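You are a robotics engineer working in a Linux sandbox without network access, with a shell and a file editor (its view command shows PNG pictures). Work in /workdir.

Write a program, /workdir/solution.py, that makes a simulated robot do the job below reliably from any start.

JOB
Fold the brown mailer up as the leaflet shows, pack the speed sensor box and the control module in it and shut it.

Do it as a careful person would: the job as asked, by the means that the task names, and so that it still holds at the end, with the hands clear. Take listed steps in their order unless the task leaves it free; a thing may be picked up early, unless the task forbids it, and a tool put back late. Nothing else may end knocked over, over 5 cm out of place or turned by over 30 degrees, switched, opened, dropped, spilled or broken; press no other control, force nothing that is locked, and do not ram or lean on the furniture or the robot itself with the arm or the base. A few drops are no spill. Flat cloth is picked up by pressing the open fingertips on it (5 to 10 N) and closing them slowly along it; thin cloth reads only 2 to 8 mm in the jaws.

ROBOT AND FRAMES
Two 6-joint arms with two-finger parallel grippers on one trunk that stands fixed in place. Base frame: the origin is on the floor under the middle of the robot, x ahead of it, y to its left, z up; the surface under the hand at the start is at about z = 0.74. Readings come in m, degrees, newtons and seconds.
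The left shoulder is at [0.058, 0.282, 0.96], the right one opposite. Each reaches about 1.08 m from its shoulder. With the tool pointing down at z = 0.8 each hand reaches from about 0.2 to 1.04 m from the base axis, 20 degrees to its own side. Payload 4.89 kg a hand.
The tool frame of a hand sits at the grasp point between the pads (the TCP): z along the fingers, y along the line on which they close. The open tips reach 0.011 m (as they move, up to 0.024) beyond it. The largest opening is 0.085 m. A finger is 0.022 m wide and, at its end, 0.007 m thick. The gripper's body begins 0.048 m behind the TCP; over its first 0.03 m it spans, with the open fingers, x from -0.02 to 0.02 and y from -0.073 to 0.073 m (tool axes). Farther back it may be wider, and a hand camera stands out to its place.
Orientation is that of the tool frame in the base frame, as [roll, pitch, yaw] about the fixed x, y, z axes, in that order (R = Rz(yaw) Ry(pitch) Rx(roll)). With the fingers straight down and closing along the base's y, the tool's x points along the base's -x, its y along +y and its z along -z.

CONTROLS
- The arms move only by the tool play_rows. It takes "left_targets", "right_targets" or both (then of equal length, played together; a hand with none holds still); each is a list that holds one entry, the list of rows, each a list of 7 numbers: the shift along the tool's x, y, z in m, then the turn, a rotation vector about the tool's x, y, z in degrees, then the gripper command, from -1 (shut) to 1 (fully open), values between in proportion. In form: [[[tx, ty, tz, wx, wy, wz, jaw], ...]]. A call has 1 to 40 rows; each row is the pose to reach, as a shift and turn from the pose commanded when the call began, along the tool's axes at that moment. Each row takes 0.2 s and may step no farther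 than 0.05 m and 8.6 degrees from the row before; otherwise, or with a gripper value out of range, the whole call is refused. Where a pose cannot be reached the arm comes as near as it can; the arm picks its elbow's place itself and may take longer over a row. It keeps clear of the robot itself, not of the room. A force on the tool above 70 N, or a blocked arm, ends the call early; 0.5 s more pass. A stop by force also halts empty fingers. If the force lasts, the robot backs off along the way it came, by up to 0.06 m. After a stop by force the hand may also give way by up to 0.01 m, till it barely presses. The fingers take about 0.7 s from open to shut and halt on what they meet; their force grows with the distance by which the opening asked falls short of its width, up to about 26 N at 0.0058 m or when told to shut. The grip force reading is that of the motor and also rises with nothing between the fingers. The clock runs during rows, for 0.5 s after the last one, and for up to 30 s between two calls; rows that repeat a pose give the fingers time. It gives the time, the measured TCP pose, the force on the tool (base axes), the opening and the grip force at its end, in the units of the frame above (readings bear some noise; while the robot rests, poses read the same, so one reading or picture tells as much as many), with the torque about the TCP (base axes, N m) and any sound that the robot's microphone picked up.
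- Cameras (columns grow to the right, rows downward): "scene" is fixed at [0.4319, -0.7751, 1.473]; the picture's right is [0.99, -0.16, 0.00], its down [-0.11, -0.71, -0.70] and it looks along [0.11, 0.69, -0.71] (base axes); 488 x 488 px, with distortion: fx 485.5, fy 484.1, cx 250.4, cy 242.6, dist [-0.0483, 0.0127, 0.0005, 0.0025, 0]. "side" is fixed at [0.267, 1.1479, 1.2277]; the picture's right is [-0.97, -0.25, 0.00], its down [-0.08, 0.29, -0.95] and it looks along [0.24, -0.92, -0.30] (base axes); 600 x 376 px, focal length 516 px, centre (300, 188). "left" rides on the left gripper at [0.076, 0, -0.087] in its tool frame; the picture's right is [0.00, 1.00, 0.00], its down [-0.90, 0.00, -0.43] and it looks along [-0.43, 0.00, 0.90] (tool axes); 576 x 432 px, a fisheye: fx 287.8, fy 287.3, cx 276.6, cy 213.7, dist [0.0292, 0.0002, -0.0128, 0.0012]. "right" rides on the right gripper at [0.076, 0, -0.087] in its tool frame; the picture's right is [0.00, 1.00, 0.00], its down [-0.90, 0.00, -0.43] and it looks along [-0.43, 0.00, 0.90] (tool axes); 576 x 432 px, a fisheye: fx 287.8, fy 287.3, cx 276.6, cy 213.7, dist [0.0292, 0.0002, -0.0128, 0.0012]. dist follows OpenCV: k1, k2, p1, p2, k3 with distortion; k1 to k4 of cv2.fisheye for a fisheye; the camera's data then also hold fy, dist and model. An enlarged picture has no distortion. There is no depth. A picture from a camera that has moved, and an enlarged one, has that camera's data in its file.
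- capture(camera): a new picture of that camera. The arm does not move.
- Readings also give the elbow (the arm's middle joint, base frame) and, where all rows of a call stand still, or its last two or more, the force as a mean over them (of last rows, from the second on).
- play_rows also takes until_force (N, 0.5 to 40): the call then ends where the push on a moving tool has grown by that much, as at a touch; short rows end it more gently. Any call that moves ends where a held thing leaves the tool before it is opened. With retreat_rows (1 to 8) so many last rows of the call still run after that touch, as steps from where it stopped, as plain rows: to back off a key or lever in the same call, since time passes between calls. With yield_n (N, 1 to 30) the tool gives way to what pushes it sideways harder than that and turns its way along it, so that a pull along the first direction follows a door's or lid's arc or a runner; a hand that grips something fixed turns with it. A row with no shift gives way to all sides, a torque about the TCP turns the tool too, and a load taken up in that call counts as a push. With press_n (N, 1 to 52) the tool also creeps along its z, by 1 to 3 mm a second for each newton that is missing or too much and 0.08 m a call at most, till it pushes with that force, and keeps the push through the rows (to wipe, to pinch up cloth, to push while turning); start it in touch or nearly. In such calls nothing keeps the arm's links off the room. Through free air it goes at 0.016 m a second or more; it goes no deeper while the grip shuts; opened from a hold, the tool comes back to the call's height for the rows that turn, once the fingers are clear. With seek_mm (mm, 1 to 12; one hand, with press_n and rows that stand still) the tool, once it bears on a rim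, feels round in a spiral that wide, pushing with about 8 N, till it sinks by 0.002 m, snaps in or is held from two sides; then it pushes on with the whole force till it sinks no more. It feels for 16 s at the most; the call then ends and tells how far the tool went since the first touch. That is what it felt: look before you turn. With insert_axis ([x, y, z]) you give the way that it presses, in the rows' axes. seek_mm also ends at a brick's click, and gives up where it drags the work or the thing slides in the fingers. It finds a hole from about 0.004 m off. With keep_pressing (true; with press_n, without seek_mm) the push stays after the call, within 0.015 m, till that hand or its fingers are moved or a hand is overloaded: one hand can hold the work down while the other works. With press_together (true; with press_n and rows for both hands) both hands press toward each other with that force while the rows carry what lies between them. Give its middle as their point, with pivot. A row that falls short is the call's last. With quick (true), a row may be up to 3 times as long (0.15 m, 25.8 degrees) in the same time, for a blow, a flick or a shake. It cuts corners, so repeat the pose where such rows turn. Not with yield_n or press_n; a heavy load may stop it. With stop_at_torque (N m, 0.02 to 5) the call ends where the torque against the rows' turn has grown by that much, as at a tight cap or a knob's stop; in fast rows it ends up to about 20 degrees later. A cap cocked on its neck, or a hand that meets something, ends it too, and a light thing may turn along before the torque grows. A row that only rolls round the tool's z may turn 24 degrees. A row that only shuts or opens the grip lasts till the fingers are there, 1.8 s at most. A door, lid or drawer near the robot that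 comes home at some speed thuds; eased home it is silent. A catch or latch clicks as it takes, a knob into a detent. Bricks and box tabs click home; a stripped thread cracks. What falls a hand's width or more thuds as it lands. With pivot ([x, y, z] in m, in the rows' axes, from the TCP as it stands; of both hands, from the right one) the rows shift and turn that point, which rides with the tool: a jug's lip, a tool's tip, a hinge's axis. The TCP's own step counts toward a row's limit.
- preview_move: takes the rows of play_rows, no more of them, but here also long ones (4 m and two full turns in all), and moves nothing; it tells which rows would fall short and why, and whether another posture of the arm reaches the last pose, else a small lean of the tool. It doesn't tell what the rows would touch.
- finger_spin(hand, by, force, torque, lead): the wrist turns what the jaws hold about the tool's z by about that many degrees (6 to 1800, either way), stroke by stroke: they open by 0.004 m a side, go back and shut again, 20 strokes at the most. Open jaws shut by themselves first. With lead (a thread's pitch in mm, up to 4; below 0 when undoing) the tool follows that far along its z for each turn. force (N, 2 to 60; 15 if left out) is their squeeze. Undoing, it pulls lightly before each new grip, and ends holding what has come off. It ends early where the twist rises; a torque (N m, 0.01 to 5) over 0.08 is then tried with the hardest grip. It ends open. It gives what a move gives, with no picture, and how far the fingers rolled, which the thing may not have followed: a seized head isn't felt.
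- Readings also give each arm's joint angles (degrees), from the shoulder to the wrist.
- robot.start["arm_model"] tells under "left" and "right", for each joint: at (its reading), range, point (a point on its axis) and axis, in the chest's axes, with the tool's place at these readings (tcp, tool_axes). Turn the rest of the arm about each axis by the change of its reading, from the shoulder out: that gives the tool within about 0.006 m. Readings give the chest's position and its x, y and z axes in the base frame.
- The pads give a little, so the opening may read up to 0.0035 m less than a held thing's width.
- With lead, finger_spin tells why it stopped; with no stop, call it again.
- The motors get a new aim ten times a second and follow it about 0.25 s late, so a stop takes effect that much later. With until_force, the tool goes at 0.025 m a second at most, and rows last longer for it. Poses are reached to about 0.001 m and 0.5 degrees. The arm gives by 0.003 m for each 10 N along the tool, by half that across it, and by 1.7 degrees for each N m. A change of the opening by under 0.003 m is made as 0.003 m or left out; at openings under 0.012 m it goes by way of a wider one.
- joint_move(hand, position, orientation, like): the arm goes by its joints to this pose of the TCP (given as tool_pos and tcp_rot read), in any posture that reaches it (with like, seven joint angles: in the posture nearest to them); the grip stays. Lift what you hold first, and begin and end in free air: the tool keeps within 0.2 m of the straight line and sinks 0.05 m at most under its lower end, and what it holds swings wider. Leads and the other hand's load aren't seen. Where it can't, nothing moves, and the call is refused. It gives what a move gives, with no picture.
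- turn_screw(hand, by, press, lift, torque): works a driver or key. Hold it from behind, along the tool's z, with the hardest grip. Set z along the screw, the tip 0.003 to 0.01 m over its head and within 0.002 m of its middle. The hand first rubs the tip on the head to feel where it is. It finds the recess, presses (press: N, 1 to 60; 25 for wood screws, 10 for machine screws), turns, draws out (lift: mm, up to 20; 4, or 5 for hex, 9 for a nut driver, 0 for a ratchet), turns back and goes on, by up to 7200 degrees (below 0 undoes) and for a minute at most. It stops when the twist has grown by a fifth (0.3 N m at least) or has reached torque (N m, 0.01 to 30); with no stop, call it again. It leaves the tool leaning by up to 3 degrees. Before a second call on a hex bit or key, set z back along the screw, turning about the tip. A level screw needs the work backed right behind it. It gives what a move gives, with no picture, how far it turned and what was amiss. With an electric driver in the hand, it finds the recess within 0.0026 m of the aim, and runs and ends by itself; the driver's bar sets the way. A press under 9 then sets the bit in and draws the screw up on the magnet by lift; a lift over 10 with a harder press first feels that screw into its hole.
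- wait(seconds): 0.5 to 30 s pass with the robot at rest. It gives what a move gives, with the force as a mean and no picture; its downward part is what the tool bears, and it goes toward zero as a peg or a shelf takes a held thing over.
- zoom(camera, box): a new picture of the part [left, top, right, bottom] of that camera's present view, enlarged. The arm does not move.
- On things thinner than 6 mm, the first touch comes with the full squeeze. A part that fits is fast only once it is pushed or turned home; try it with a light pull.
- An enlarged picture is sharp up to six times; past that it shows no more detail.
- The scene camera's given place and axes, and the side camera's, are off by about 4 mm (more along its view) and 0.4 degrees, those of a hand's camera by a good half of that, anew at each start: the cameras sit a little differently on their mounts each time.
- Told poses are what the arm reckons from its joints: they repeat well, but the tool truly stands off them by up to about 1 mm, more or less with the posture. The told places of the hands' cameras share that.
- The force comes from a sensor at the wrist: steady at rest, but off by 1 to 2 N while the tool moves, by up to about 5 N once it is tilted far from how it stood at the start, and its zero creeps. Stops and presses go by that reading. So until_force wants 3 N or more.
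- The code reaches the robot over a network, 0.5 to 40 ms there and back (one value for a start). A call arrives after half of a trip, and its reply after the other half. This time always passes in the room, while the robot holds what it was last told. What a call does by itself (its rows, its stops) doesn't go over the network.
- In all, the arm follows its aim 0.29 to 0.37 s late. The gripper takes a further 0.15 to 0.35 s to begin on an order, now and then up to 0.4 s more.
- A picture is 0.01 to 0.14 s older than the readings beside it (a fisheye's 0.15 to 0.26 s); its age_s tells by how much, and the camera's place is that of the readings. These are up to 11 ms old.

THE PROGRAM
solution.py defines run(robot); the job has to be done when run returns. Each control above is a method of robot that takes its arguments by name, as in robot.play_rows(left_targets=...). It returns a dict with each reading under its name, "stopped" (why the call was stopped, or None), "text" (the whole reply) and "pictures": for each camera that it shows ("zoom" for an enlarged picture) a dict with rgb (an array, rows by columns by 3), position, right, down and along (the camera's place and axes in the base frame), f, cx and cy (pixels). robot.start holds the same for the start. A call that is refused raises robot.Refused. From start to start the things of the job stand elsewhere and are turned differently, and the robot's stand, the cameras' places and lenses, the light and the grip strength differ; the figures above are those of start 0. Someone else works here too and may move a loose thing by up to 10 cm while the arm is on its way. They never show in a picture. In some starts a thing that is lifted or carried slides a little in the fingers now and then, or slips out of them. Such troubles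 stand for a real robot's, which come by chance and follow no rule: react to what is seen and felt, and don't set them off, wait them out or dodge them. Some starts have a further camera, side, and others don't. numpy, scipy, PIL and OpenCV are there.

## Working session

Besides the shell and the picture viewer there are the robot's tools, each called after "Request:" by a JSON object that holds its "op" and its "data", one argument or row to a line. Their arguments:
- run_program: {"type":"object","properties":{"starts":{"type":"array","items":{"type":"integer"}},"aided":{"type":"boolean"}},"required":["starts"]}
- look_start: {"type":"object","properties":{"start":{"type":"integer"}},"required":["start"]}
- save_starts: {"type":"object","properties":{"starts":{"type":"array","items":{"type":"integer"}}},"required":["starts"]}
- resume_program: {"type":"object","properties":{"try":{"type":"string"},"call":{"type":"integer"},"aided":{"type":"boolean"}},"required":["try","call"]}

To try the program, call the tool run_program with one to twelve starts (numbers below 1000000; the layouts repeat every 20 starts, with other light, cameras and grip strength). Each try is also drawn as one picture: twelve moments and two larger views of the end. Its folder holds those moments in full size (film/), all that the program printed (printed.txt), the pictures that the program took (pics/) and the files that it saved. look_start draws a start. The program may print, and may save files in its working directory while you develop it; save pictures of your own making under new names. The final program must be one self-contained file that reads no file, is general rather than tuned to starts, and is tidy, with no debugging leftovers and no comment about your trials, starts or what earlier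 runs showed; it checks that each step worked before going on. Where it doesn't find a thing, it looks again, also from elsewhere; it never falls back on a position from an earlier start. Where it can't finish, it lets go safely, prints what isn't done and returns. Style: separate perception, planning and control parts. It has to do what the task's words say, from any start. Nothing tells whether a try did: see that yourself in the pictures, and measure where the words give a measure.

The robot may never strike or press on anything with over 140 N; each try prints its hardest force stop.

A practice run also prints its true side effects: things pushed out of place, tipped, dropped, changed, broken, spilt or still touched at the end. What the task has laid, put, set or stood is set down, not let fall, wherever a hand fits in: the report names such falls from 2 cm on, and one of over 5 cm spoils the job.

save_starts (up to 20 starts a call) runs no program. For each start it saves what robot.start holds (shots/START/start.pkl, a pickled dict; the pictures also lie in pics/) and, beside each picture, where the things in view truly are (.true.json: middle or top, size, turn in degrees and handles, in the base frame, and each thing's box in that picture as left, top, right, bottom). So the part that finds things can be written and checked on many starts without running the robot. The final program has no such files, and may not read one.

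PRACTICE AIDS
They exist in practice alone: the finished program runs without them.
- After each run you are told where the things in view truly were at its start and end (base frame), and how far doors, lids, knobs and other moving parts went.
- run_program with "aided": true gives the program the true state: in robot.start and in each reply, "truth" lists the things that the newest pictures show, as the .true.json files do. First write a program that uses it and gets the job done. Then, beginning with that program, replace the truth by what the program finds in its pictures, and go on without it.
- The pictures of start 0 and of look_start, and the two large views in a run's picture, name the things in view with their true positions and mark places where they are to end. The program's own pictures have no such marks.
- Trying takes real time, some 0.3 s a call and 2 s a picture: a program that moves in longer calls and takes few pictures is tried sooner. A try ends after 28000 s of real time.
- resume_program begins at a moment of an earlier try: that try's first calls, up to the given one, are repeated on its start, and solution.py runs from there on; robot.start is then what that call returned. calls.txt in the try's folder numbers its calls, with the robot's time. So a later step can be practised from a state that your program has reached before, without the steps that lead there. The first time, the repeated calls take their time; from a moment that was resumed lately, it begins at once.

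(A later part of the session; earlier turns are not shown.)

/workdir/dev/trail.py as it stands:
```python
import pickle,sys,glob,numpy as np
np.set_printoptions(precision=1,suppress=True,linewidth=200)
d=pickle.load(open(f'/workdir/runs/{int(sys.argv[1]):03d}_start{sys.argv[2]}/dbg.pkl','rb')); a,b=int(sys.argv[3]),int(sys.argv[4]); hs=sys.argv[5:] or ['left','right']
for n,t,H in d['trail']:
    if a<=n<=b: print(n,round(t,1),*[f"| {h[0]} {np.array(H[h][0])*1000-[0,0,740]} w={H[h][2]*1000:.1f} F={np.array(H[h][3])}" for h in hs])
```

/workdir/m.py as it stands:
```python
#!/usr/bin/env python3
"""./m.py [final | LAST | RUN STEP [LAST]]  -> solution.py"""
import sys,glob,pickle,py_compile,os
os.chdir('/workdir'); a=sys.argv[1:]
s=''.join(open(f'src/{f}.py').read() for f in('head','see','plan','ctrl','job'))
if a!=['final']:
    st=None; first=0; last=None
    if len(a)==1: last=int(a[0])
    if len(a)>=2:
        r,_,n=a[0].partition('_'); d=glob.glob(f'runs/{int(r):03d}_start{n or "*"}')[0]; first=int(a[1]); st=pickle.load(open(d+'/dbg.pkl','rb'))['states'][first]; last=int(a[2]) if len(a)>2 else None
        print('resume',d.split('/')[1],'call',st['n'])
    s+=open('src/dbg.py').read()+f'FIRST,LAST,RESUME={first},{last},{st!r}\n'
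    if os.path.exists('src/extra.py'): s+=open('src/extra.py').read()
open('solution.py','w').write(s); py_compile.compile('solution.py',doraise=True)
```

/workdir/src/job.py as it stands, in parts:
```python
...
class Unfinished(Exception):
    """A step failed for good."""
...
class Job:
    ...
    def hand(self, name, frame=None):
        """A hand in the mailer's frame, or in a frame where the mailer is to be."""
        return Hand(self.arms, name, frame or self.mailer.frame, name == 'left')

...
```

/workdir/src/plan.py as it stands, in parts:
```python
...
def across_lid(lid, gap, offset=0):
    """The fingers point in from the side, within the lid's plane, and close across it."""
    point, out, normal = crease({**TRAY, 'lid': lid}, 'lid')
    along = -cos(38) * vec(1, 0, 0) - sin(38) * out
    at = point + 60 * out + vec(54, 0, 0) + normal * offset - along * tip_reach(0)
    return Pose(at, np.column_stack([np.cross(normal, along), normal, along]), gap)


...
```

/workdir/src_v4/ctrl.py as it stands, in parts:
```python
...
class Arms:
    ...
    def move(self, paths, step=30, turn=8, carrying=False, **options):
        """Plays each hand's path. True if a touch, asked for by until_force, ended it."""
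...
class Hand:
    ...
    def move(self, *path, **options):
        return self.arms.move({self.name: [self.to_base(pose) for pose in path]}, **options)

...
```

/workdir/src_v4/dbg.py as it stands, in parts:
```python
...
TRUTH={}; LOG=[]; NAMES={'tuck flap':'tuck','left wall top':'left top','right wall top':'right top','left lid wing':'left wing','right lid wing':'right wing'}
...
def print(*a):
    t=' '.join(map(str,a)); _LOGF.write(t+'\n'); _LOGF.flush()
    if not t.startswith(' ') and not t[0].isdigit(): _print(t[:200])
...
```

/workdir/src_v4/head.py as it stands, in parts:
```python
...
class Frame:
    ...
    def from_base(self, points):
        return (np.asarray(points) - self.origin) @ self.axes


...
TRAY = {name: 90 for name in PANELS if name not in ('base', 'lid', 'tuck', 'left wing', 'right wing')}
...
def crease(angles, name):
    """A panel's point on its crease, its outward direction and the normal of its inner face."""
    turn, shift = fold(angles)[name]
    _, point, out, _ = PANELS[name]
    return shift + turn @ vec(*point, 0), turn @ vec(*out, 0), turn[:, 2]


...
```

```bash
cd /workdir && cat > src/extra.py <<'EOF'

def spyon(self,tag):
    r=self.arms.robot
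    for c in ('scene','left','right'): r.capture(camera=c)
    f=self.mailer.frame; lid=self.mailer.angles['lid']; hinge,rise,inward=crease({**TRAY,'lid':lid},'lid')
    o=f'  [{r.n}] {tag}'
    for k in ('left wing','right wing'):
        t=TRUTH[k]
        if t['n']>r.n-3:
            p=f.from_base(1000*np.array(t['pivot'])); o+=f" {k} {t['now']:.0f} u={p[0]:.1f} in={(p-hinge)@inward:.1f} up={(p-hinge)@rise:.1f}"
    o+=f" lid={TRUTH['lid']['now']:.0f}"
    print(o)
def _sq(self,hand,lid,path):
    hand.move(path[0][1], step=20); spyon(self,hand.name+' start')
    hand.move(*(pose for a, pose in path if a<60)); spyon(self,'60')
    hand.move(*(pose for a, pose in path if 60<=a<88)); spyon(self,'85')
    hand.move(*(pose for a, pose in path if 88<=a<104)); spyon(self,'100')
    hand.move(*(pose for a, pose in path if 104<=a)); spyon(self,'150')
    hand.move(across_lid(lid, 6, 1.5), across_lid(lid, 0, 1.5), step=4); spyon(self,'shut')
Job.squeeze_wing=_sq
Job.retreat=lambda s: (_ for _ in ()).throw(Unfinished())
EOF
./m.py 55_28 16 17; cat dev/dry.py | head -80
```

```text
resume 055_start28 call 339
exec(open('/workdir/dev/kin.py').read())
ROWS=[]; CUR={}
class FArms(Arms):
    def __init__(s,aims): s.aims=dict(aims); s.clicks=0; s.mounts={}; s.flying=False
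    def sensed(s,h): return s.aims[h]
    def force(s,h): return vec(0,0,30)
    def play(s,batch,options):
        for i in range(len(next(iter(batch.values())))):
            for h in batch: s.aims[h]=batch[h][i]
            ROWS.append((CUR['k'],s.flying,dict(s.aims),list(batch),CUR['job'].mailer.frame,dict(CUR['job'].mailer.angles)))
    def fly(s,*a,**k):
        s.flying=True; super().fly(*a,**k); s.flying=False
def fpress(s,pose,force): s.move(shifted(pose,dz=8),step=15); s.move(pose); return 0
def fclose(s,gap=0): s.move(opened(s.aim,gap)); return gap+5 if gap else 3
Hand.press=fpress; Hand.close=fclose
def find_item(item,views,near,*a): return CUR['job'].places[item]
Arms.view=lambda s,h:None
fit_folds=lambda m,v,s:m
misfit=lambda m,v:0
class FJob(Job):
    def look(s,expected=None):
        s.mailer=Mailer(s.mailer.frame,{**s.mailer.angles,**(expected or {})}); s.stand(watch_pose()); return s.mailer.angles
    def confirm(s,*a): pass
    def place_blank(s,slack=1): pass
    def calibrate(s):
        for p in (*calibration_poses(),watch_pose()): s.stand(p)
def dry(edge,du=0,dv=0,yaw=0,items=((140,385,0),(140,-385,90)),steps_=None,card=False,leaf=420):
    ROWS.clear(); j=FJob.__new__(FJob); CUR['job']=j; j.height=740; j.edge=edge; j.station=station_at_edge(edge,740)
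    j.mailer=Mailer(Frame(j.station.to_base(vec(du,dv,0)),-90+yaw),{}); j.unsettled={}; j.doubt=j.retries=0; j.packed=[]; j.views=[]
    j.places={i:Frame(vec(edge+x,y,758),a) for i,(x,y,a) in zip(ITEMS,items)}
    j.arms=FArms({h:Hand(None,h,j.station,h=='left').to_base(watch_pose()) for h in HANDS}); S=j.agenda()
    for k,(what,how,*a) in enumerate(S):
        if k<2: continue
        CUR['k']=k
        try: how(*a)
        except Trouble as t: print('T',k,t)
    Q={h:joints(h,ROWS[0][2][h])[0] for h in HANDS}; W={}; C={h:caps(h,Q[h]) for h in HANDS}
    def rec(k,key,d,lim):
        if d<lim and d<W.setdefault(k,{}).get(key,1e9): W[k][key]=d
    for n,(k,fl,aims,moved,fr,ang) in enumerate(ROWS):
        f='~' if fl else ''
        for h in moved:
            p=aims[h]; Q[h],e=ik(h,p.at/1000,p.axes,Q[h]); q=Q[h]; C[h]=caps(h,q)
            if steps_ and k not in steps_: continue
            if e>1e-3: rec(k,f+h[0]+'.IK',-e*1000,0); Q[h][2]=20; continue
            rec(k,f+h[0]+'.elbow',q[2],22); rec(k,f+h[0]+'.elbowmax',164-q[2],5); rec(k,f+h[0]+'.j6',175-abs(q[5]),12); rec(k,f+h[0]+'.j5',min(abs(q[4]),170-abs(q[4])),15)
            P=C[h][1]; rec(k,f+h[0]+'.near',np.hypot(*(P[3]-P[0])[:2])+max(0,P[3][2]-1080),180)
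            for nm,(a,b,r) in C[h][0].items():
                Sg=segpts(a,b); rec(k,f+f'{h[0]}.{nm}|table',Sg[:,2].min()-740-r,15)
                rec(k,f+f'{h[0]}.{nm}|leaf',np.where(Sg[:,2]<1020+r,(edge+leaf-Sg[:,0])*.808+(Sg[:,2]-740)*.589,1e3).min()-r,25)
                if nm!='upper': rec(k,f+f'{h[0]}.{nm}|beam',np.hypot(np.maximum(Sg[:,0]-170,0),np.maximum(Sg[:,2]-800,0)).min()-r,30)
            B=handpts(int(round(p.gap)))[0][::6]@p.axes.T+p.at
            rec(k,f+h[0]+'.hand|beam',np.hypot(np.maximum(B[:,0]-170,0),np.maximum(B[:,2]-800,0)).min(),25)
            rec(k,f+h[0]+'.hand|leaf',np.where(B[:,2]<1020,(edge+leaf-B[:,0])*.808+(B[:,2]-740)*.589,1e3).min(),25)
            if card and fl:
                for (a,b),d in card_clear(Hand(None,h,fr,False).from_base(p),fold(ang),14).items(): rec(k,f'~{h[0]}.{a}|{sh(b)}',d,14)
        if steps_ and k not in steps_: continue
        for n1,(a,b,ra) in C['left'][0].items():
            for n2,(c,d,rb) in C['right'][0].items():
                if n1[0]=='w' and n2[0]=='w': rec(k,f+f'l.{n1}|r.{n2}',np.linalg.norm(segpts(a,b,6)[:,None]-segpts(c,d,6),axis=-1).min()-ra-rb,30)
        if card and np.linalg.norm(aims['left'].at-aims['right'].at)<260:
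            X={h:handpts(int(round(aims[h].gap)))[0][::3]@aims[h].axes.T+aims[h].at for h in HANDS}
            rec(k,f+'l|r',cKDTree(X['left']).query(X['right'],distance_upper_bound=30)[0].min(),25)
    print(f'edge {edge} du {du} dv {dv} yaw {yaw} rows {len(ROWS)}')
    for k,w in W.items():
        if w: print('  ',k,S[k][0][:24],' '.join(f'{a}:{d:.0f}' for a,d in w.items()))
if __name__=='__main__':
    for a in sys.argv[1:]: eval(f'dry({a})')
```

Request:
{"op": "resume_program", "data": {
  "try": "055_start28",
  "call": 339,
  "aided": true
}}

```text
start 28: the program ran to its end; ended at 731 s after 67 calls; force stops 0; side effects: none; picture: runs/056_start28/film.png
truly, at the start (base frame, m): brown mailer middle [0.519, 0.062, 0.741], turned -67.0 degrees; speed sensor box middle [0.444, 0.295, 0.749], turned 28.0 degrees; brown mailer inside top [0.523, 0.064, 0.743], turned -67.0 degrees; control module middle [0.417, -0.267, 0.749], turned -73.0 degrees; brown mailer left inner wall middle [0.446, 0.232, 0.741], turned to -0.0 degrees (shut 90.0, open 0.0); brown mailer left wall top middle [0.459, 0.202, 0.741], turned to -0.0 degrees (shut 90.0, open 0.0); brown mailer left back ear middle [0.55, 0.192, 0.741], turned to 0.0 degrees (shut 90.0, open 0.0); brown mailer left outer wall middle [0.472, 0.171, 0.741], turned to -0.0 degrees (shut 90.0, open 0.0); brown mailer left lid wing middle [0.628, 0.217, 0.741], turned to 0.0 degrees (shut 90.0, open 0.0); brown mailer right inner wall middle [0.592, -0.107, 0.741], turned to -0.0 degrees (shut 90.0, open 0.0); brown mailer right wall top middle [0.579, -0.077, 0.741], turned to -0.0 degrees (shut 90.0, open 0.0); brown mailer right front ear middle [0.488, -0.068, 0.741],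 turned to -0.0 degrees (shut 90.0, open 0.0); brown mailer right outer wall middle [0.566, -0.047, 0.741], turned to -0.0 degrees (shut 90.0, open 0.0); brown mailer left front ear middle [0.403, 0.129, 0.741], turned to -0.0 degrees (shut 90.0, open 0.0); brown mailer right back ear middle [0.635, -0.005, 0.741], turned to 0.0 degrees (shut 90.0, open 0.0); brown mailer back wall middle [0.594, 0.094, 0.741], turned to -0.0 degrees (shut 90.0, open 0.0)
truly, at the end (base frame, m): brown mailer middle [0.448, 0.006, 0.741], turned -96.0 degrees; speed sensor box middle [0.444, 0.004, 0.752], turned -96.0 degrees; brown mailer inside top [0.452, 0.005, 0.743], turned -96.0 degrees; control module middle [0.444, 0.009, 0.77], turned -95.0 degrees; brown mailer left lid wing middle [0.521, 0.071, 0.854], turned to 103.7 degrees (shut 90.0, open 0.0); brown mailer right lid wing middle [0.507, -0.072, 0.854], turned to 103.5 degrees (shut 90.0, open 0.0); brown mailer tuck flap middle [0.555, -0.005, 0.904], turned to 55.2 degrees (shut 90.0, open 0.0); brown mailer left wall top middle [0.456, 0.09, 0.801], turned to 93.3 degrees (shut 90.0, open 0.0); brown mailer lid middle [0.531, -0.002, 0.84], turned to -39.2 degrees (shut 90.0, open 0.0); brown mailer right wall top middle [0.44, -0.079, 0.801], turned to 93.4 degrees (shut 90.0, open 0.0); brown mailer left back ear middle [0.485, 0.087, 0.77], turned to 89.4 degrees (shut 90.0, open 0.0); brown mailer left outer wall middle [0.457, 0.094, 0.772], turned to 89.5 degrees (shut 90.0, open 0.0); brown mailer left inner wall middle [0.456, 0.087, 0.772], turned to 86.0 degrees (shut 90.0, open 0.0); brown mailer right back ear middle [0.469, -0.082, 0.77], turned to 89.4 degrees (shut 90.0, open 0.0); brown mailer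 right outer wall middle [0.44, -0.083, 0.772], turned to 89.6 degrees (shut 90.0, open 0.0); brown mailer left front ear middle [0.428, 0.093, 0.77], turned to 89.4 degrees (shut 90.0, open 0.0)
truly, parts that move: brown mailer left inner wall turns from 90 (shut) to 0 (open) degrees: -0 at the start, -0.1 to 138 on the way, 86 at the end; brown mailer left wall top turns from 90 (shut) to 0 (open) degrees: -0 at the start, -0 to 94.7 on the way, 93.3 at the end; brown mailer left back ear turns from 90 (shut) to 0 (open) degrees: 0 at the start, -53.3 to 156.9 on the way, 89.4 at the end; brown mailer left outer wall turns from 90 (shut) to 0 (open) degrees: -0 at the start, -0.1 to 90.5 on the way, 89.5 at the end; brown mailer left lid wing turns from 90 (shut) to 0 (open) degrees: 0 at the start, -0.3 to 172 on the way, 103.7 at the end; brown mailer right inner wall turns from 90 (shut) to 0 (open) degrees: -0 at the start, -0.1 to 138.2 on the way, 85.8 at the end; brown mailer right wall top turns from 90 (shut) to 0 (open) degrees: -0 at the start, -0 to 94.8 on the way, 93.4 at the end; brown mailer right front ear turns from 90 (shut) to 0 (open) degrees: -0 at the start, -63.6 to 157.4 on the way, 89.4 at the end
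The mailer is folded, packed and shut.
```

```bash
cd /workdir && cat runs/056_start28/log.txt | cut -c1-200
```

```text
  [348] right start left wing 0 u=-77.4 in=0.4 up=48.2 right wing 0 u=76.6 in=0.3 up=48.3 lid=-40
  [352] 60 left wing 1 u=-77.4 in=1.2 up=47.5 right wing 45 u=76.7 in=5.3 up=47.9 lid=-40
  [356] 85 left wing 1 u=-77.4 in=0.4 up=48.2 right wing 76 u=76.6 in=3.9 up=47.8 lid=-40
  [360] 100 left wing 1 u=-77.4 in=1.2 up=47.5 right wing 105 u=76.6 in=1.8 up=47.0 lid=-40
  [364] 150 left wing 0 u=-77.4 in=0.4 up=48.2 right wing 151 u=76.6 in=1.1 up=47.6 lid=-40
  [368] shut left wing -0 u=-77.4 in=0.4 up=48.2 right wing 172 u=76.6 in=-0.4 up=48.9 lid=-40
  [374] left start left wing -0 u=-77.5 in=-1.1 up=49.5 right wing 172 u=76.5 in=-0.5 up=50.3 lid=-41
  [378] 60 left wing 48 u=-76.4 in=2.5 up=49.1 right wing 172 u=77.5 in=-0.5 up=50.3 lid=-42
  [382] 85 left wing 78 u=-77.4 in=1.8 up=48.3 right wing 172 u=76.6 in=0.2 up=49.7 lid=-42
  [386] 100 left wing 106 u=-77.5 in=-0.3 up=48.8 right wing 172 u=76.5 in=-0.5 up=50.3 lid=-41
  [390] 150 left wing 151 u=-77.5 in=-0.3 up=48.8 right wing 172 u=76.5 in=-0.5 up=50.3 lid=-41
  [394] shut left wing 172 u=-77.5 in=-0.5 up=51.7 right wing 172 u=76.5 in=-0.5 up=50.3 lid=-42
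  [406] look at [-5.2  4.3] -5.5 mis 0.001 err [0.4 1. ] 0.0 lid=-37/-39 tuck=55/55 Lwing=109/104 Rwing=108/104
16 fold the wings and the t=731 F=7
The mailer is folded, packed and shut.
```

```bash
cd /workdir && rm src/extra.py && sed -n 349,354p runs/055_start28/calls.txt | cut -c1-200; cat > solution.py <<'EOF'
def run(robot):
    for c in ('scene','left','right'):
        r=robot.capture(camera=c)
        print(c,[(t['name'][13:],t.get('now'),t.get('pivot')) for t in r['truth'] if 'wing' in t['name'] or t['name'].endswith('lid')],[(t['centre'],t.get('yaw')) for t in r['truth'] if t['name']=='brown mailer'])
EOF
```

```text
349 692.6 s play_rows
350 693.8 s play_rows
351 699.0 s play_rows
352 705.2 s play_rows
353 707.5 s play_rows
354 710.3 s play_rows
```

Request:
{"op": "resume_program", "data": {
  "try": "055_start28",
  "call": 351,
  "aided": true
}}

```text
start 28: the program ran to its end; ended at 699 s after 3 calls; force stops 0; side effects: wj mailer lid is still touched; wj mailer right dust is still touched; wj mailer left dust is still touched; picture: runs/057_start28/film.png
truly, at the start (base frame, m): brown mailer middle [0.519, 0.062, 0.741], turned -67.0 degrees; speed sensor box middle [0.444, 0.295, 0.749], turned 28.0 degrees; brown mailer inside top [0.523, 0.064, 0.743], turned -67.0 degrees; control module middle [0.417, -0.267, 0.749], turned -73.0 degrees; brown mailer left inner wall middle [0.446, 0.232, 0.741], turned to -0.0 degrees (shut 90.0, open 0.0); brown mailer left wall top middle [0.459, 0.202, 0.741], turned to -0.0 degrees (shut 90.0, open 0.0); brown mailer left back ear middle [0.55, 0.192, 0.741], turned to 0.0 degrees (shut 90.0, open 0.0); brown mailer left outer wall middle [0.472, 0.171, 0.741],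 turned to -0.0 degrees (shut 90.0, open 0.0); brown mailer left lid wing middle [0.628, 0.217, 0.741], turned to 0.0 degrees (shut 90.0, open 0.0); brown mailer right inner wall middle [0.592, -0.107, 0.741], turned to -0.0 degrees (shut 90.0, open 0.0); brown mailer right wall top middle [0.579, -0.077, 0.741], turned to -0.0 degrees (shut 90.0, open 0.0); brown mailer right front ear middle [0.488, -0.068, 0.741], turned to -0.0 degrees (shut 90.0, open 0.0); brown mailer right outer wall middle [0.566, -0.047, 0.741], turned to -0.0 degrees (shut 90.0, open 0.0); brown mailer left front ear middle [0.403, 0.129, 0.741], turned to -0.0 degrees (shut 90.0, open 0.0); brown mailer right back ear middle [0.635, -0.005, 0.741], turned to 0.0 degrees (shut 90.0, open 0.0); brown mailer back wall middle [0.594, 0.094, 0.741], turned to -0.0 degrees (shut 90.0, open 0.0)
truly, at the end (base frame, m): brown mailer middle [0.457, 0.0, 0.745], turned -92.0 degrees; speed sensor box middle [0.451, -0.002, 0.755], turned -91.0 degrees; control module middle [0.449, 0.003, 0.773], turned -89.0 degrees; brown mailer left lid wing middle [0.525, 0.072, 0.86], turned to 93.3 degrees (shut 90.0, open 0.0); brown mailer right lid wing middle [0.535, -0.059, 0.845], turned to 172.0 degrees (shut 90.0, open 0.0); brown mailer lid middle [0.539, -0.004, 0.844], turned to -41.7 degrees (shut 90.0, open 0.0); brown mailer tuck flap middle [0.574, -0.006, 0.908], turned to 33.3 degrees (shut 90.0, open 0.0); brown mailer left back ear middle [0.487, 0.084, 0.776], turned to 89.4 degrees (shut 90.0, open 0.0); brown mailer left wall top middle [0.457, 0.084, 0.806], turned to 93.3 degrees (shut 90.0, open 0.0); brown mailer right wall top middle [0.453, -0.086, 0.803], turned to 93.5 degrees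 (shut 90.0, open 0.0); brown mailer left inner wall middle [0.458, 0.081, 0.777], turned to 86.0 degrees (shut 90.0, open 0.0); brown mailer left outer wall middle [0.458, 0.088, 0.777], turned to 89.5 degrees (shut 90.0, open 0.0); brown mailer back wall middle [0.508, -0.002, 0.776], turned to 89.8 degrees (shut 90.0, open 0.0); brown mailer right inner wall middle [0.454, -0.082, 0.773], turned to 85.8 degrees (shut 90.0, open 0.0); brown mailer right outer wall middle [0.454, -0.089, 0.773], turned to 89.5 degrees (shut 90.0, open 0.0); brown mailer front wall middle [0.404, 0.001, 0.773], turned to 89.9 degrees (shut 90.0, open 0.0)
truly, parts that move: brown mailer left inner wall turns from 90 (shut) to 0 (open) degrees: -0 at the start, -0 to 86 on the way, 86 at the end; brown mailer left wall top turns from 90 (shut) to 0 (open) degrees: -0 at the start, -0 to 93.3 on the way, 93.3 at the end; brown mailer left back ear turns from 90 (shut) to 0 (open) degrees: 0 at the start, 0 to 89.4 on the way, 89.4 at the end; brown mailer left outer wall turns from 90 (shut) to 0 (open) degrees: -0 at the start, -0 to 89.5 on the way, 89.5 at the end; brown mailer left lid wing turns from 90 (shut) to 0 (open) degrees: 0 at the start, -0.3 to 93.3 on the way, 93.3 at the end; brown mailer right inner wall turns from 90 (shut) to 0 (open) degrees: -0 at the start, -0 to 85.8 on the way, 85.8 at the end; brown mailer right wall top turns from 90 (shut) to 0 (open) degrees: -0 at the start, -0 to 93.5 on the way, 93.5 at the end; brown mailer right front ear turns from 90 (shut) to 0 (open) degrees: -0 at the start, -0 to -0 on the way, -0 at the end
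scene [('left lid wing', 93.3, [0.54, 0.073, 0.845]), ('right lid wing', 172.0, [0.536, -0.081, 0.841]), ('lid', -41.7, [0.507, -0.002, 0.806])] [([0.457, 0.0, 0.745], -91.0)]
left [('left lid wing', 93.3, [0.54, 0.073, 0.845]), ('right lid wing', 172.0, [0.536, -0.081, 0.841]), ('lid', -41.7, [0.507, -0.002, 0.806])] [([0.457, 0.0, 0.745], -92.0)]
right [('left lid wing', 93.3, [0.54, 0.073, 0.845]), ('right lid wing', 172.0, [0.536, -0.081, 0.841]), ('lid', -41.7, [0.507, -0.002, 0.806])] [([0.457, 0.0, 0.745], -92.0)]
```

```bash
cd /workdir && ls runs/057_start28/pics runs/057_start28/film; python - <<'EOF'
from PIL import Image
import glob
fs=sorted(glob.glob('/workdir/runs/057_start28/pics/*.png'))[-3:]
ims=[Image.open(f) for f in fs]; print(fs)
W=Image.new('RGB',(1640,490))
x=0
for i in ims: W.paste(i,(x,0)); x+=i.width
W.save('/workdir/v/jam.png')
EOF
```

```text
runs/057_start28/film:
00_664s.png
01_664s.png
02_664s.png
03_699s.png
04_699s.png
05_699s.png
06_699s.png
07_699s.png
08_699s.png
09_699s.png
10_699s.png
11_699s.png

runs/057_start28/pics:
400_scene.json
400_scene.png
401_left.json
401_left.png
402_right.json
402_right.png
['/workdir/runs/057_start28/pics/400_scene.png', '/workdir/runs/057_start28/pics/401_left.png', '/workdir/runs/057_start28/pics/402_right.png']
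```

View /workdir/v/jam.png

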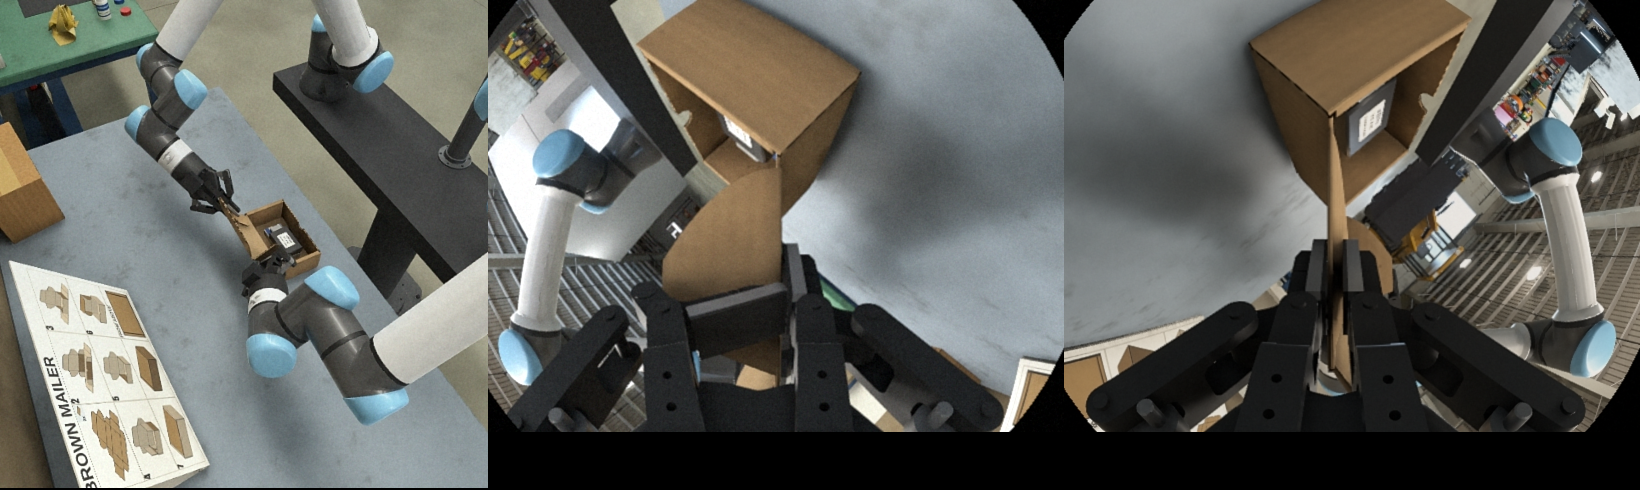

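```bash
cd /workdir && grep -n -B4 -A5 "Trouble" runs/055_start20/log.txt runs/055_start24/log.txt runs/055_start21/log.txt| cut -c1-230; cat src/see.py
```

```text
runs/055_start20/log.txt-43-13 bend the lid back t=602 F=4
runs/055_start20/log.txt-44-  [309] look at [-0.6  4.3] -0.4 mis 0.000 err [0.4 1.3] 0.2
runs/055_start20/log.txt-45-14 pack the speed sensor  t=630 F=3
runs/055_start20/log.txt-46-   [313] NOTE stopped in row 7 (right hand): the force on the tool changed by as much as was asked; the commanded pose now lies on the row's line, as far along as the tool go
runs/055_start20/log.txt:47:Trouble while trying to pack the control module: the fingers met something beside the control module.
runs/055_start20/log.txt-48-  [319] look at [-0.4  4.2] -0.4 mis 0.000 err [0.6 1.2] 0.2
runs/055_start20/log.txt-49-  [338] look at [-0.3  4.2] -0.4 mis 0.000 err [0.7 1.2] 0.3
runs/055_start20/log.txt-50-15 pack the control modul t=679 F=3
runs/055_start20/log.txt-51-  [363] look at [-11.5   3.7] -3.2 mis 0.001 err [0.4 1.7] 0.1 lid=-35/-37 tuck=56/57 Lwing=111/104 Rwing=107/104
runs/055_start20/log.txt-52-16 fold the wings and the t=743 F=8
--
runs/055_start24/log.txt-22-  [201] look at [ 0.4 -4. ] -1.9 mis 0.002 err [1.  0.4] 0.0 front=80 back=90 Lbe=-25/-26 Rbe=-25/-26
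runs/055_start24/log.txt-23-8 fold the back wall up t=401 F=43
runs/055_start24/log.txt-24-  [208] pinch at [-1.5  0. ] 0.2  err [0.5 0.4] 0.5 back=87/87
runs/055_start24/log.txt-25-   [211] NOTE stopped in row 32 (right hand): the force on the tool changed by as much as was asked; the commanded pose now lies on the row's line, as far along as the tool g
runs/055_start24/log.txt:26:Trouble while trying to fold the right ears in: an ear jams.
runs/055_start24/log.txt-27-  [219] look at [-28.2  -4.4] -1.2 mis 0.005 err [0.9 0.8] 0.2 front=91 back=91/90 Rfe=-33 Rbe=0/50
runs/055_start24/log.txt-28-  [224] pinch at [-28.2  -5.5] -0.7  err [ 0.8 -0.3] 0.6 back=89/90 Rbe=0/50!
runs/055_start24/log.txt-29-  [239] look at [-28.2  -4.2] -1.2 mis 0.003 err [0.9 1. ] 0.2 front=91 back=77/77 Rfe=83 Rbe=83/80
runs/055_start24/log.txt-30-9 fold the right ears in t=494 F=3
runs/055_start24/log.txt-31-  [244] pinch at [-27.7  -2.3] -1.3  err [0.7 1. ] 0.1 back=77/77
--
runs/055_start21/log.txt-42-  [329] look at [-0.6  6.1] -0.3 mis 0.000 err [0.7 1.7] 0.1 lid=-41/-40
runs/055_start21/log.txt-43-13 bend the lid back t=692 F=3
runs/055_start21/log.txt-44-   [338] NOTE stopped in row 4 (left hand): the held thing left the tool; the commanded pose is now the measured one
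runs/055_start21/log.txt-45-The speed sensor box slipped from the fingers.
runs/055_start21/log.txt:46:Trouble while trying to pack the speed sensor box: the speed sensor box is not in the mailer.
runs/055_start21/log.txt-47-  [347] look at [-0.7  5.8] -0.2 mis 0.000 err [0.6 1.5] 0.2
runs/055_start21/log.txt-48-  [355] edge 411.0 at [-0.7  5.8] -0.2 mis 0.001 err [0.6 1.5] 0.2
runs/055_start21/log.txt-49-  [372] look at [-0.5  5.7] -0.3 mis 0.000 err [0.8 1.4] 0.0
runs/055_start21/log.txt-50-14 pack the speed sensor  t=763 F=3
runs/055_start21/log.txt-51-  [389] look at [-0.4  5.8] -0.3 mis 0.000 err [0.9 1.5] 0.0


# ======================================================================================
# Perception
# ======================================================================================

Mailer = namedtuple('Mailer', 'frame angles')
CARD_TINT = 0.40
GOOD_FIT = 0.025
CONTENTS = np.array([(u, v, z) for u in (-60, 60) for v in (-38, 32) for z in (CARD, 42)])


def hand_spheres(pose, with_body):
    """Spheres (centre, radius) that cover a gripper."""
    spheres = [((0, s * (pose.gap / 2 + 6), z), 15) for s in (-1, 1) for z in steps(tip_reach(pose.gap) - 8, -30, 10)]
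    spheres += [((0, s * y, -50), 24) for s in (-1, 1) for y in (0, 30, 55)]
    if with_body:
        spheres += [((0, 0, z), 60) for z in range(-80, -300, -40)] + [((80, 0, -100), 32)]
    return [(pose.at + pose.axes @ vec(*centre), radius) for centre, radius in spheres]


class View:
    """A picture from a hand's fisheye, with its colours measured against the table's.

    tint is log(red / blue): 0 on the table, a little more on the floor, most on card.
    evidence is 1 on card, -1 where there is none, and 0 where a hand or darkness hides the answer.
    """

    def __init__(self, hand, picture, hand_poses, mount):
        self.hand, self.mount = hand, mount
        self.place = 1000 * vec(*picture['position'])
        self.axes = Rotation.from_matrix([picture[k] for k in ('right', 'down', 'along')]).as_matrix()
        self.focal, self.centre = vec(picture['f'], picture['fy']), vec(picture['cx'], picture['cy'])
        self.distortion = np.r_[picture['dist'][::-1], 1]
        colour = cv2.GaussianBlur(picture['rgb'].astype(np.float32), (0, 0), 0.7) + 4
        tint = np.log(colour[..., 0] / colour[..., 2])
        clear = self.clear_of(hand_poses, tint.shape)
        lit = clear & (colour.mean(2) > 60)
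        table = lit & (abs(tint - np.percentile(tint[lit], 20)) < 0.04)
        self.colour = colour / np.median(colour[table], 0)
        self.tint = tint - np.median(tint[table])
        self.seen = (clear & (self.colour.mean(2) > 0.2)).astype(np.float32)
        self.evidence = np.clip((self.tint - CARD_TINT) / 0.08, -1, 1) * self.seen

    def clear_of(self, hand_poses, shape):
        clear = np.ones(shape, np.uint8)
        for hand, pose in hand_poses.items():
            for centre, radius in hand_spheres(pose, hand != self.hand):
                ray = centre - self.place
                if ray @ self.axes[2] > 0:
                    size = self.focal[0] * np.arcsin(min(1, radius / np.linalg.norm(ray)))
                    cv2.circle(clear, [int(c) for c in self.project(centre)], int(size) + 3, 0, -1)
        return clear > 0

    def project(self, points, mount=None):
        """Pixels of base-frame points. mount is how the camera sits off its told place: a shift and a turn."""
        mount = self.mount if mount is None else mount
        rays = ((points - self.place) @ self.axes.T - mount[:3]) @ rotation(*mount[3:])
        radius = np.hypot(rays[..., 0], rays[..., 1]) + 1e-9
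        angle = np.minimum(np.arctan2(radius, rays[..., 2]), 1.5)
        return rays[..., :2] * (angle * np.polyval(self.distortion, angle ** 2) / radius)[..., None] * self.focal + self.centre

    def from_above(self, layer, centre, reach, cell):
        """A layer of the picture laid on the level plane through centre: columns along x, rows along y."""
        return sample(layer, self.project(plan_points(centre, reach, cell)))


def plan_points(centre, reach, cell):
    ticks = np.arange(-round(reach / cell), round(reach / cell) + 1) * cell
    x, y = np.meshgrid(ticks, ticks)
    return centre + np.stack([x, y, 0 * x], -1)


def sample(layer, pixels):
    pixels = pixels.astype(np.float32)
    return cv2.remap(layer, pixels[..., 0], pixels[..., 1], cv2.INTER_LINEAR)


def fill_hull(canvas, points, value=1):
    cv2.fillConvexPoly(canvas, cv2.convexHull(np.round(points.reshape(-1, 2) * 8).astype(np.int32)), value, shift=3)


def best_match(plan, centre, cell, pattern, yaws, method):
    """The best score of a pattern on a plan around centre, and the frame of the pattern's middle there."""
    size, best = len(plan), (-np.inf, None)
    for yaw in yaws:
        turn = cv2.getRotationMatrix2D(((size - 1) / 2, (size - 1) / 2), float(yaw), 1)
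        scores = cv2.matchTemplate(cv2.warpAffine(plan, turn, (size, size)), pattern, method)
        _, score, _, peak = cv2.minMaxLoc(scores)
        if score > best[0]:
            offset = (vec(*peak) - (vec(*scores.shape[::-1]) - 1) / 2) * cell
            best = score, Frame(Frame(centre, yaw).to_base(vec(*offset, 0)), yaw)
    return best


def find_table_edge(views, height):
    """The x of the table's front edge, or None."""
    centre, reach, cell, found = vec(400, 0, height), 450, 2, []
    for view in views:
        tint, seen = (view.from_above(layer, centre, reach, cell) for layer in (view.tint, view.seen))
        table = (seen > 0.99) & (abs(tint) < 0.13)
        floor = (seen > 0.99) & (tint > 0.15) & (tint < CARD_TINT)
        for table_row, floor_row in zip(table, floor):
            starts = np.flatnonzero(np.convolve(table_row, np.ones(20), 'valid') == 20)
            if len(starts) and starts[0] > 12 and floor_row[starts[0] - 12:starts[0] - 2].all():
                found.append(centre[0] - reach + (starts[0] - 0.5) * cell)
    return float(np.median(found)) if len(found) > 50 else None


def item_pattern(item, cell):
    half = np.ceil(vec(item.length / 2 + 6, item.width / 2 + 6) / cell).astype(int)
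    fine = np.full(((2 * half[1] + 1) * 4, (2 * half[0] + 1) * 4, 3), 0.92, np.float32)
    for *corners, colour in item.patches:
        (x0, y0), (x1, y1) = np.round((np.reshape(corners, (2, 2)) / cell + half + 0.5) * 4).astype(int)
        fine[y0:y1, x0:x1] = colour
    return cv2.GaussianBlur(cv2.resize(fine, None, fx=0.25, fy=0.25, interpolation=cv2.INTER_AREA) - 1, (0, 0), 0.8)


def match_item(item, view, near, reach, allowed=None):
    """The score and the frame of the middle of an item's top, sought around near and at its height."""
    layer = (view.colour - 1) * (view.seen * (view.evidence < 0))[..., None]

    def match(centre, span, cell, yaws, mask=None):
        plan = view.from_above(layer, centre, span, cell)
        if mask:
            plan *= mask(plan_points(centre, span, cell))[..., None]
        plan += np.random.default_rng(0).normal(0, 0.03, plan.shape).astype(np.float32)
        return best_match(plan, centre, cell, item_pattern(item, cell), yaws, cv2.TM_CCOEFF_NORMED)

    _, frame = match(near, reach + 65, 3, range(0, 360, 10), allowed)
    _, frame = match(frame.origin, 85, 1, frame.yaw + np.r_[steps(-8, 8, 2), steps(172, 188, 2)])
    return match(frame.origin, 70, 1, frame.yaw + steps(-1.5, 1.5, 0.6))


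def find_item(item, views, near, reach, allowed=None):
    """The frame of an item's top, or None if no view shows it."""
    score, frame = max((match_item(item, view, near, reach, allowed) for view in views), key=lambda match: match[0])
    return frame if score > 0.65 else None


def find_item_on_table(item, views, edge, height):
    return find_item(item, views, vec(edge + 200, 0, height + item.height), 560,
                     lambda points: (points[..., 0] > edge) & (points[..., 0] < edge + 440))


def is_bare_table(views, centre, reach):
    for view in views:
        tint, seen = (view.from_above(layer, centre, reach, 4) for layer in (view.tint, view.seen))
        if ((seen > 0.99) & (abs(tint) < 0.1)).mean() > 0.97:
            return True
    return False


def outline_samples():
    """Points along the outline of each panel on both faces of the card, and whose neighbours they are."""
    flat, following = {}, []
    for name, (_, _, _, outline) in PANELS.items():
        corners = np.array(outline, float)
        rim = np.vstack([np.linspace(a, b, int(np.linalg.norm(b - a) / 6) + 1, endpoint=False)
                         for a, b in zip(corners, np.roll(corners, -1, 0))])
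        flat[name] = np.stack([np.c_[rim, np.full(len(rim), z)] for z in (-CARD / 2, CARD / 2)], 1)
        following += list(len(following) + np.roll(np.arange(len(rim)), -1))
    return flat, np.array(following)


RIMS, FOLLOWING = outline_samples()
RIM_ENDS = np.cumsum([len(rim) for rim in RIMS.values()])[:-1]


def rim_points(mailer):
    """The outline samples in the base frame: sample, face, coordinate."""
    placed = fold(mailer.angles)
    return mailer.frame.to_base(np.vstack([rim @ placed[name][0].T + placed[name][1] for name, rim in RIMS.items()]))


def silhouette(pixels, shape):
    mask = np.zeros(shape, np.float32)
    for panel in np.split(pixels, RIM_ENDS):
        fill_hull(mask, panel)
    return mask


def overlap(mailer, views):
    points = rim_points(mailer)
    return sum((silhouette(view.project(points), view.tint.shape) * view.evidence).sum() for view in views)


def misfit(mailer, views):
    """The share of the mailer's area in the pictures that disagrees with this model of it."""
    points, wrong, area = rim_points(mailer), 0, 1e-6
    for view in views:
        mask = silhouette(view.project(points), view.tint.shape)
        core, near, around = (change(mask, np.ones((size, size), np.uint8))
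                              for change, size in ((cv2.erode, 5), (cv2.dilate, 5), (cv2.dilate, 31)))
        fill_hull(core, view.project(mailer.frame.to_base(CONTENTS)), 0)
        wrong += (core * (view.evidence < -0.5)).sum() + ((around - near) * (view.evidence > 0.5)).sum()
        area += (mask * view.seen).sum()
    return wrong / area if area > 2000 else 1.0


def search_mailer(mailer, views, reach, yaws):
    """The mailer moved to where its outline best covers the card that is seen within reach."""
    cell, half = 5, 70
    centre, best = mailer.frame.origin, []
    points = rim_points(mailer)
    groups = [[view] for view in views] if mailer.angles else [views]
    for group in groups:
        eye = group[0].place
        cast = eye + (points - eye) * ((eye[2] - centre[2]) / (eye[2] - points[..., 2]))[..., None]
        mask = silhouette(mailer.frame.from_base(cast)[..., :2] / cell + half, (2 * half + 1,) * 2)
        pattern = 2 * mask - cv2.dilate(mask, np.ones((13, 13), np.uint8))
        plan = sum(view.from_above(view.evidence, centre, reach + half * cell, cell) for view in group)
        _, frame = best_match(np.clip(plan, -1, 1), centre, cell, pattern, mailer.frame.yaw + yaws, cv2.TM_CCORR)
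        best.append(Mailer(frame, mailer.angles))
    return max(best, key=lambda found: overlap(found, views))


def scan_creases(mailer, views, spans):
    """Each crease in turn is set to the angle in its span that covers the most card; ties keep the old angle."""
    for name, (low, high) in spans.items():
        old = mailer.angles.get(name, 0.0)
        options = [Mailer(mailer.frame, {**mailer.angles, name: a}) for a in (old, *steps(low, high, 6))]
        mailer = max(options, key=lambda option: overlap(option, views) - abs(option.angles[name] - old))
    return mailer


def outline_edges(view, points, reach):
    """For the samples on the model's silhouette: sample, face, outward normal and the card's edge in the picture."""
    pixels = view.project(points)
    mask = silhouette(pixels, view.tint.shape)
    middle = pixels.mean(1)
    along = middle[FOLLOWING] - middle[np.argsort(FOLLOWING)]
    across = along[:, ::-1] * (1, -1) / (np.linalg.norm(along, axis=1, keepdims=True) + 1e-9)
    index, normal = np.tile(np.arange(len(pixels)), 2), np.vstack([across, -across])
    face = np.einsum('nfc,nc->nf', pixels[index], normal).argmax(1)
    start = pixels[index, face]

    def profile(layer, offsets):
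        return sample(layer, start[:, None] + normal[:, None] * offsets[:, None])

    usable = (profile(mask, vec(2, 3.5, 5)).max(1) < 0.1) & (np.linalg.norm(along[index], axis=1) > 2.5)
    offsets = np.arange(-reach - 2, reach + 2.1, 0.5)
    tint, seen = profile(view.tint, offsets), profile(view.seen, offsets) > 0.99
    inside, outside = tint[:, :-8], tint[:, 8:]
    is_edge = (inside > CARD_TINT) & (outside < CARD_TINT) & (inside - outside > 0.15) & seen[:, :-8] & seen[:, 8:]
    drop = np.where(is_edge, tint[:, 3:-5] - tint[:, 5:-3], -1) - 0.003 * abs(offsets[4:-4])
    rows, peak = np.arange(len(index)), drop.argmax(1)
    window = tint[rows[:, None], peak[:, None] + np.arange(9)]
    share = (window - window[:, -1:]) / np.maximum(window[:, :1] - window[:, -1:], 0.1)
    distance = offsets[peak] + 0.5 * (np.clip(share, 0, 1).sum(1) - 0.5)
    keep = usable & is_edge[rows, peak]
    return index[keep], face[keep], normal[keep], (start + normal * distance[:, None])[keep]


def fit_mailer(mailer, views, creases=(), mounts=None):
    """Place, turn and the named creases fitted to the card's edges. Given mounts are fitted too, in place."""
    hands = sorted(mounts or ())
    start = np.r_[mailer.frame.origin[:2], mailer.frame.yaw, [mailer.angles.get(name, 0.0) for name in creases],
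                  np.zeros(6 * len(hands))]
    spread = np.r_[30, 30, 10, [4] * len(creases), [0.7, 0.7, 1, 0.1, 0.1, 0.1] * len(hands)]

    def unpack(x):
        frame = Frame(vec(*x[:2], mailer.frame.origin[2]), x[2])
        return (Mailer(frame, {**mailer.angles, **dict(zip(creases, x[3:]))}),
                dict(zip(hands, x[3 + len(creases):].reshape(-1, 6))))

    def residuals(x, edges):
        model, offsets = unpack(x)
        points = rim_points(model)
        return np.concatenate([((view.project(points[index, face], offsets.get(view.hand)) - target) * normal).sum(1)
                               for view, (index, face, normal, target) in zip(views, edges)])

    x = start.copy()
    for reach in (12, 10, 7, 5, 3, 3):
        points = rim_points(unpack(x)[0])
        edges = [outline_edges(view, points, reach) for view in views]
        misses = residuals(x, edges)
        slope = np.transpose([(residuals(x + nudge, edges) - misses) / 0.01 for nudge in 0.01 * np.eye(len(x))])
        change = np.zeros(len(x))
        for _ in range(5):
            weighted = slope.T / (1 + ((misses + slope @ change) / (reach / 4)) ** 2)
            change = np.linalg.solve(weighted @ slope + np.diag(spread ** -2), (start - x) / spread ** 2 - weighted @ misses)
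        x += change
        for hand, offset in unpack(x)[1].items():
            mounts[hand][:] = offset
    return unpack(x)[0]


def fit_folds(mailer, views, spans):
    """The mailer fitted to the views, with the creases that may lie anywhere in their spans."""
    mailer = fit_mailer(mailer, views, list(spans))
    return fit_mailer(scan_creases(mailer, views, spans), views, list(spans)) if spans else mailer


def recognise_mailer(guess, views, spans):
    """As fit_folds; where that explains the views badly, the mailer is sought farther off, then with all creases free."""
    def better(*options):
        return min(options, key=lambda option: misfit(option, views))

    mailer = fit_folds(guess, views, spans)
    for reach, yaws in ((160, np.arange(-45, 46, 3)), (260, np.arange(0, 360, 4))):
        if misfit(mailer, views) > GOOD_FIT:
            mailer = better(mailer, fit_folds(search_mailer(guess, views, reach, yaws), views, spans))
    if misfit(mailer, views) > 2 * GOOD_FIT:
        mailer = better(mailer, fit_folds(mailer, views, {name: (-60, 130) for name in PANELS if name != 'base'}))
    return mailer
```

```bash
cd /workdir && python dev/trail.py 55 20 310 326 right; echo; python dev/trail.py 55 24 202 228; ls runs/055_start24/pics | sed -n 40,70p | tr '\n' ' '; grep -c . runs/055_start24/calls.txt
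```

```text
310 635.6 | r [ 517.4 -384.2  137.1] w=85.1 F=[ 0.3 -0.1  0.5]
312 637.0 | r [ 517.4 -385.7   61.6] w=76.2 F=[ 0.  -0.7  0.4]
313 639.3 | r [ 517.8 -385.6   32.1] w=76.5 F=[ 0.4 -0.7  3. ]
314 640.5 | r [ 517.3 -386.3   31.3] w=85.1 F=[0.2 0.1 0.6]
315 641.9 | r [ 516.9 -386.1   51.7] w=85.1 F=[0.3 0.2 0. ]
316 643.2 | r [ 516.6 -386.1  111.3] w=85.1 F=[-0.1 -0.5  0.3]
317 648.4 | r [ 550.2 -209.6  276.6] w=85.1 F=[-0.8 -0.3  0.2]
320 653.6 | r [ 516.8 -385.4  137.3] w=85.1 F=[0.4 0.1 0.7]
322 656.3 | r [ 544.3 -328.3  137. ] w=85.1 F=[ 0.4 -0.3  0.6]
324 657.8 | r [ 545.4 -328.8   61.7] w=76.5 F=[-0.5 -0.5  0.6]
325 659.8 | r [ 545.3 -328.1   27. ] w=76.5 F=[0.7 0.1 1.2]
326 661.4 | r [ 545.9 -328.7   26.8] w=49.9 F=[ 0.3 -0.1  0.8]

202 405.5 | l [364.4  82.1 117.1] w=61.9 F=[-0.7  0.6  0.1] | r [ 427.1 -230.3  276.8] w=85.3 F=[-0.3 -1.9 -0.9]
204 407.4 | l [354.1  54.2  53.2] w=61.9 F=[-0.4  1.2  0. ] | r [ 427.1 -230.3  276.8] w=85.3 F=[ 0.  -2.  -0.8]
205 409.3 | l [354.1  54.2  53.2] w=2.7 F=[-0.5  1.5  0. ] | r [ 427.1 -230.3  276.8] w=85.3 F=[-0.3 -1.9 -0.9]
206 411.4 | l [392.9  38.   53.5] w=2.7 F=[-0.7  1.4 -0.3] | r [ 427.1 -230.3  276.8] w=85.3 F=[-0.1 -2.  -0.9]
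207 413.5 | l [393.5  38.8  53.7] w=2.7 F=[-0.4  0.6  0.2] | r [ 549.9 -210.2  276.8] w=85.3 F=[ 0.2 -1.5 -0.3]
209 417.5 | l [393.4  38.8  53.7] w=2.7 F=[-0.9  0.5  0.1] | r [ 567.1 -170.8   65.8] w=0.0 F=[ 0.3 -1.1  0.1]
210 419.4 | l [393.4  38.8  53.8] w=2.7 F=[-0.7  0.5  0.2] | r [ 546.7 -101.3   30.2] w=0.0 F=[ 0.8 -0.8 -0.6]
211 426.8 | l [393.3  40.1  53.5] w=3.2 F=[ 0.   1.3 -0.2] | r [ 458.  -100.7   38.2] w=0.0 F=[-0.4 -2.4 -1.1]
212 428.7 | l [393.3  40.1  53.5] w=14.7 F=[-0.2  0.2 -0.3] | r [ 458.1 -100.7   38.3] w=0.0 F=[-0.3 -1.4 -1. ]
213 430.2 | l [392.7  48.1  71.4] w=14.7 F=[ 0.2  0.  -0.7] | r [ 458.1 -100.7   38.3] w=0.0 F=[ 0.1 -1.5 -0.9]
214 431.5 | l [392.8  73.6 126.2] w=14.7 F=[-0.1  0.5 -0.4] | r [ 458.  -100.6   38.3] w=0.0 F=[-0.7 -1.6 -1. ]
215 433.0 | l [392.8  73.4 126. ] w=14.7 F=[ 0.2  0.3 -0.3] | r [ 448.  -111.9   51.5] w=0.0 F=[ 0.4 -1.8 -1.1]
216 434.3 | l [392.7  73.4 126.1] w=14.7 F=[-0.2  0.5 -0.1] | r [ 418.9 -144.1   92. ] w=0.0 F=[ 0.  -2.2 -1.8]
217 438.8 | l [550.7 209.2 276.7] w=85.3 F=[-1.2  1.2 -0.1] | r [ 549.6 -210.3  276.9] w=85.3 F=[-0.2 -0.9 -0.6]
220 443.6 | l [390.6  96.4 117. ] w=62.4 F=[0.  0.6 0.2] | r [ 549.5 -210.3  276.9] w=85.3 F=[ 0.6 -0.9 -1.1]
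222 445.5 | l [389.6  67.1  53.7] w=62.4 F=[-0.3  0.4  0.3] | r [ 549.5 -210.3  276.9] w=85.3 F=[ 0.4 -0.9 -1.2]
223 447.4 | l [389.6  67.2  53.7] w=2.7 F=[0.  0.6 0.4] | r [ 549.5 -210.3  276.9] w=85.3 F=[ 0.9 -1.  -1.2]
225 451.4 | l [389.6  67.2  53.7] w=2.7 F=[-0.4  0.5  0.5] | r [ 557.5 -145.6   64.9] w=0.0 F=[ 0.4 -0.9 -0.8]
226 453.3 | l [389.6  67.2  53.7] w=2.7 F=[-0.3  0.8  0.4] | r [538.7 -75.2  29.9] w=0.0 F=[ 0.3 -0.8  0. ]
227 462.5 | l [389.7  67.3  53.8] w=3.2 F=[0.3 1.6 0.4] | r [459.8 -37.3  40. ] w=0.0 F=[-0.6 -2.4 -0.5]
228 467.2 | l [389.6  67.1  53.7] w=2.7 F=[-0.6  0.9  0.4] | r [455.9 -94.1  43.4] w=0.0 F=[-0.2 -2.1 -0.1]
081_left.png 082_right.json 082_right.png 085_left.json 085_left.png 086_right.json 086_right.png 088_left.json 088_left.png 089_right.json 089_right.png 092_left.json 092_left.png 093_right.json 093_right.png 094_left.json 094_left.png 095_right.json 095_right.png 097_right.json 097_right.png 117_left.json 117_left.png 118_right.json 118_right.png 120_right.json 120_right.png 139_left.json 139_left.png 140_right.json 140_right.png 410
```

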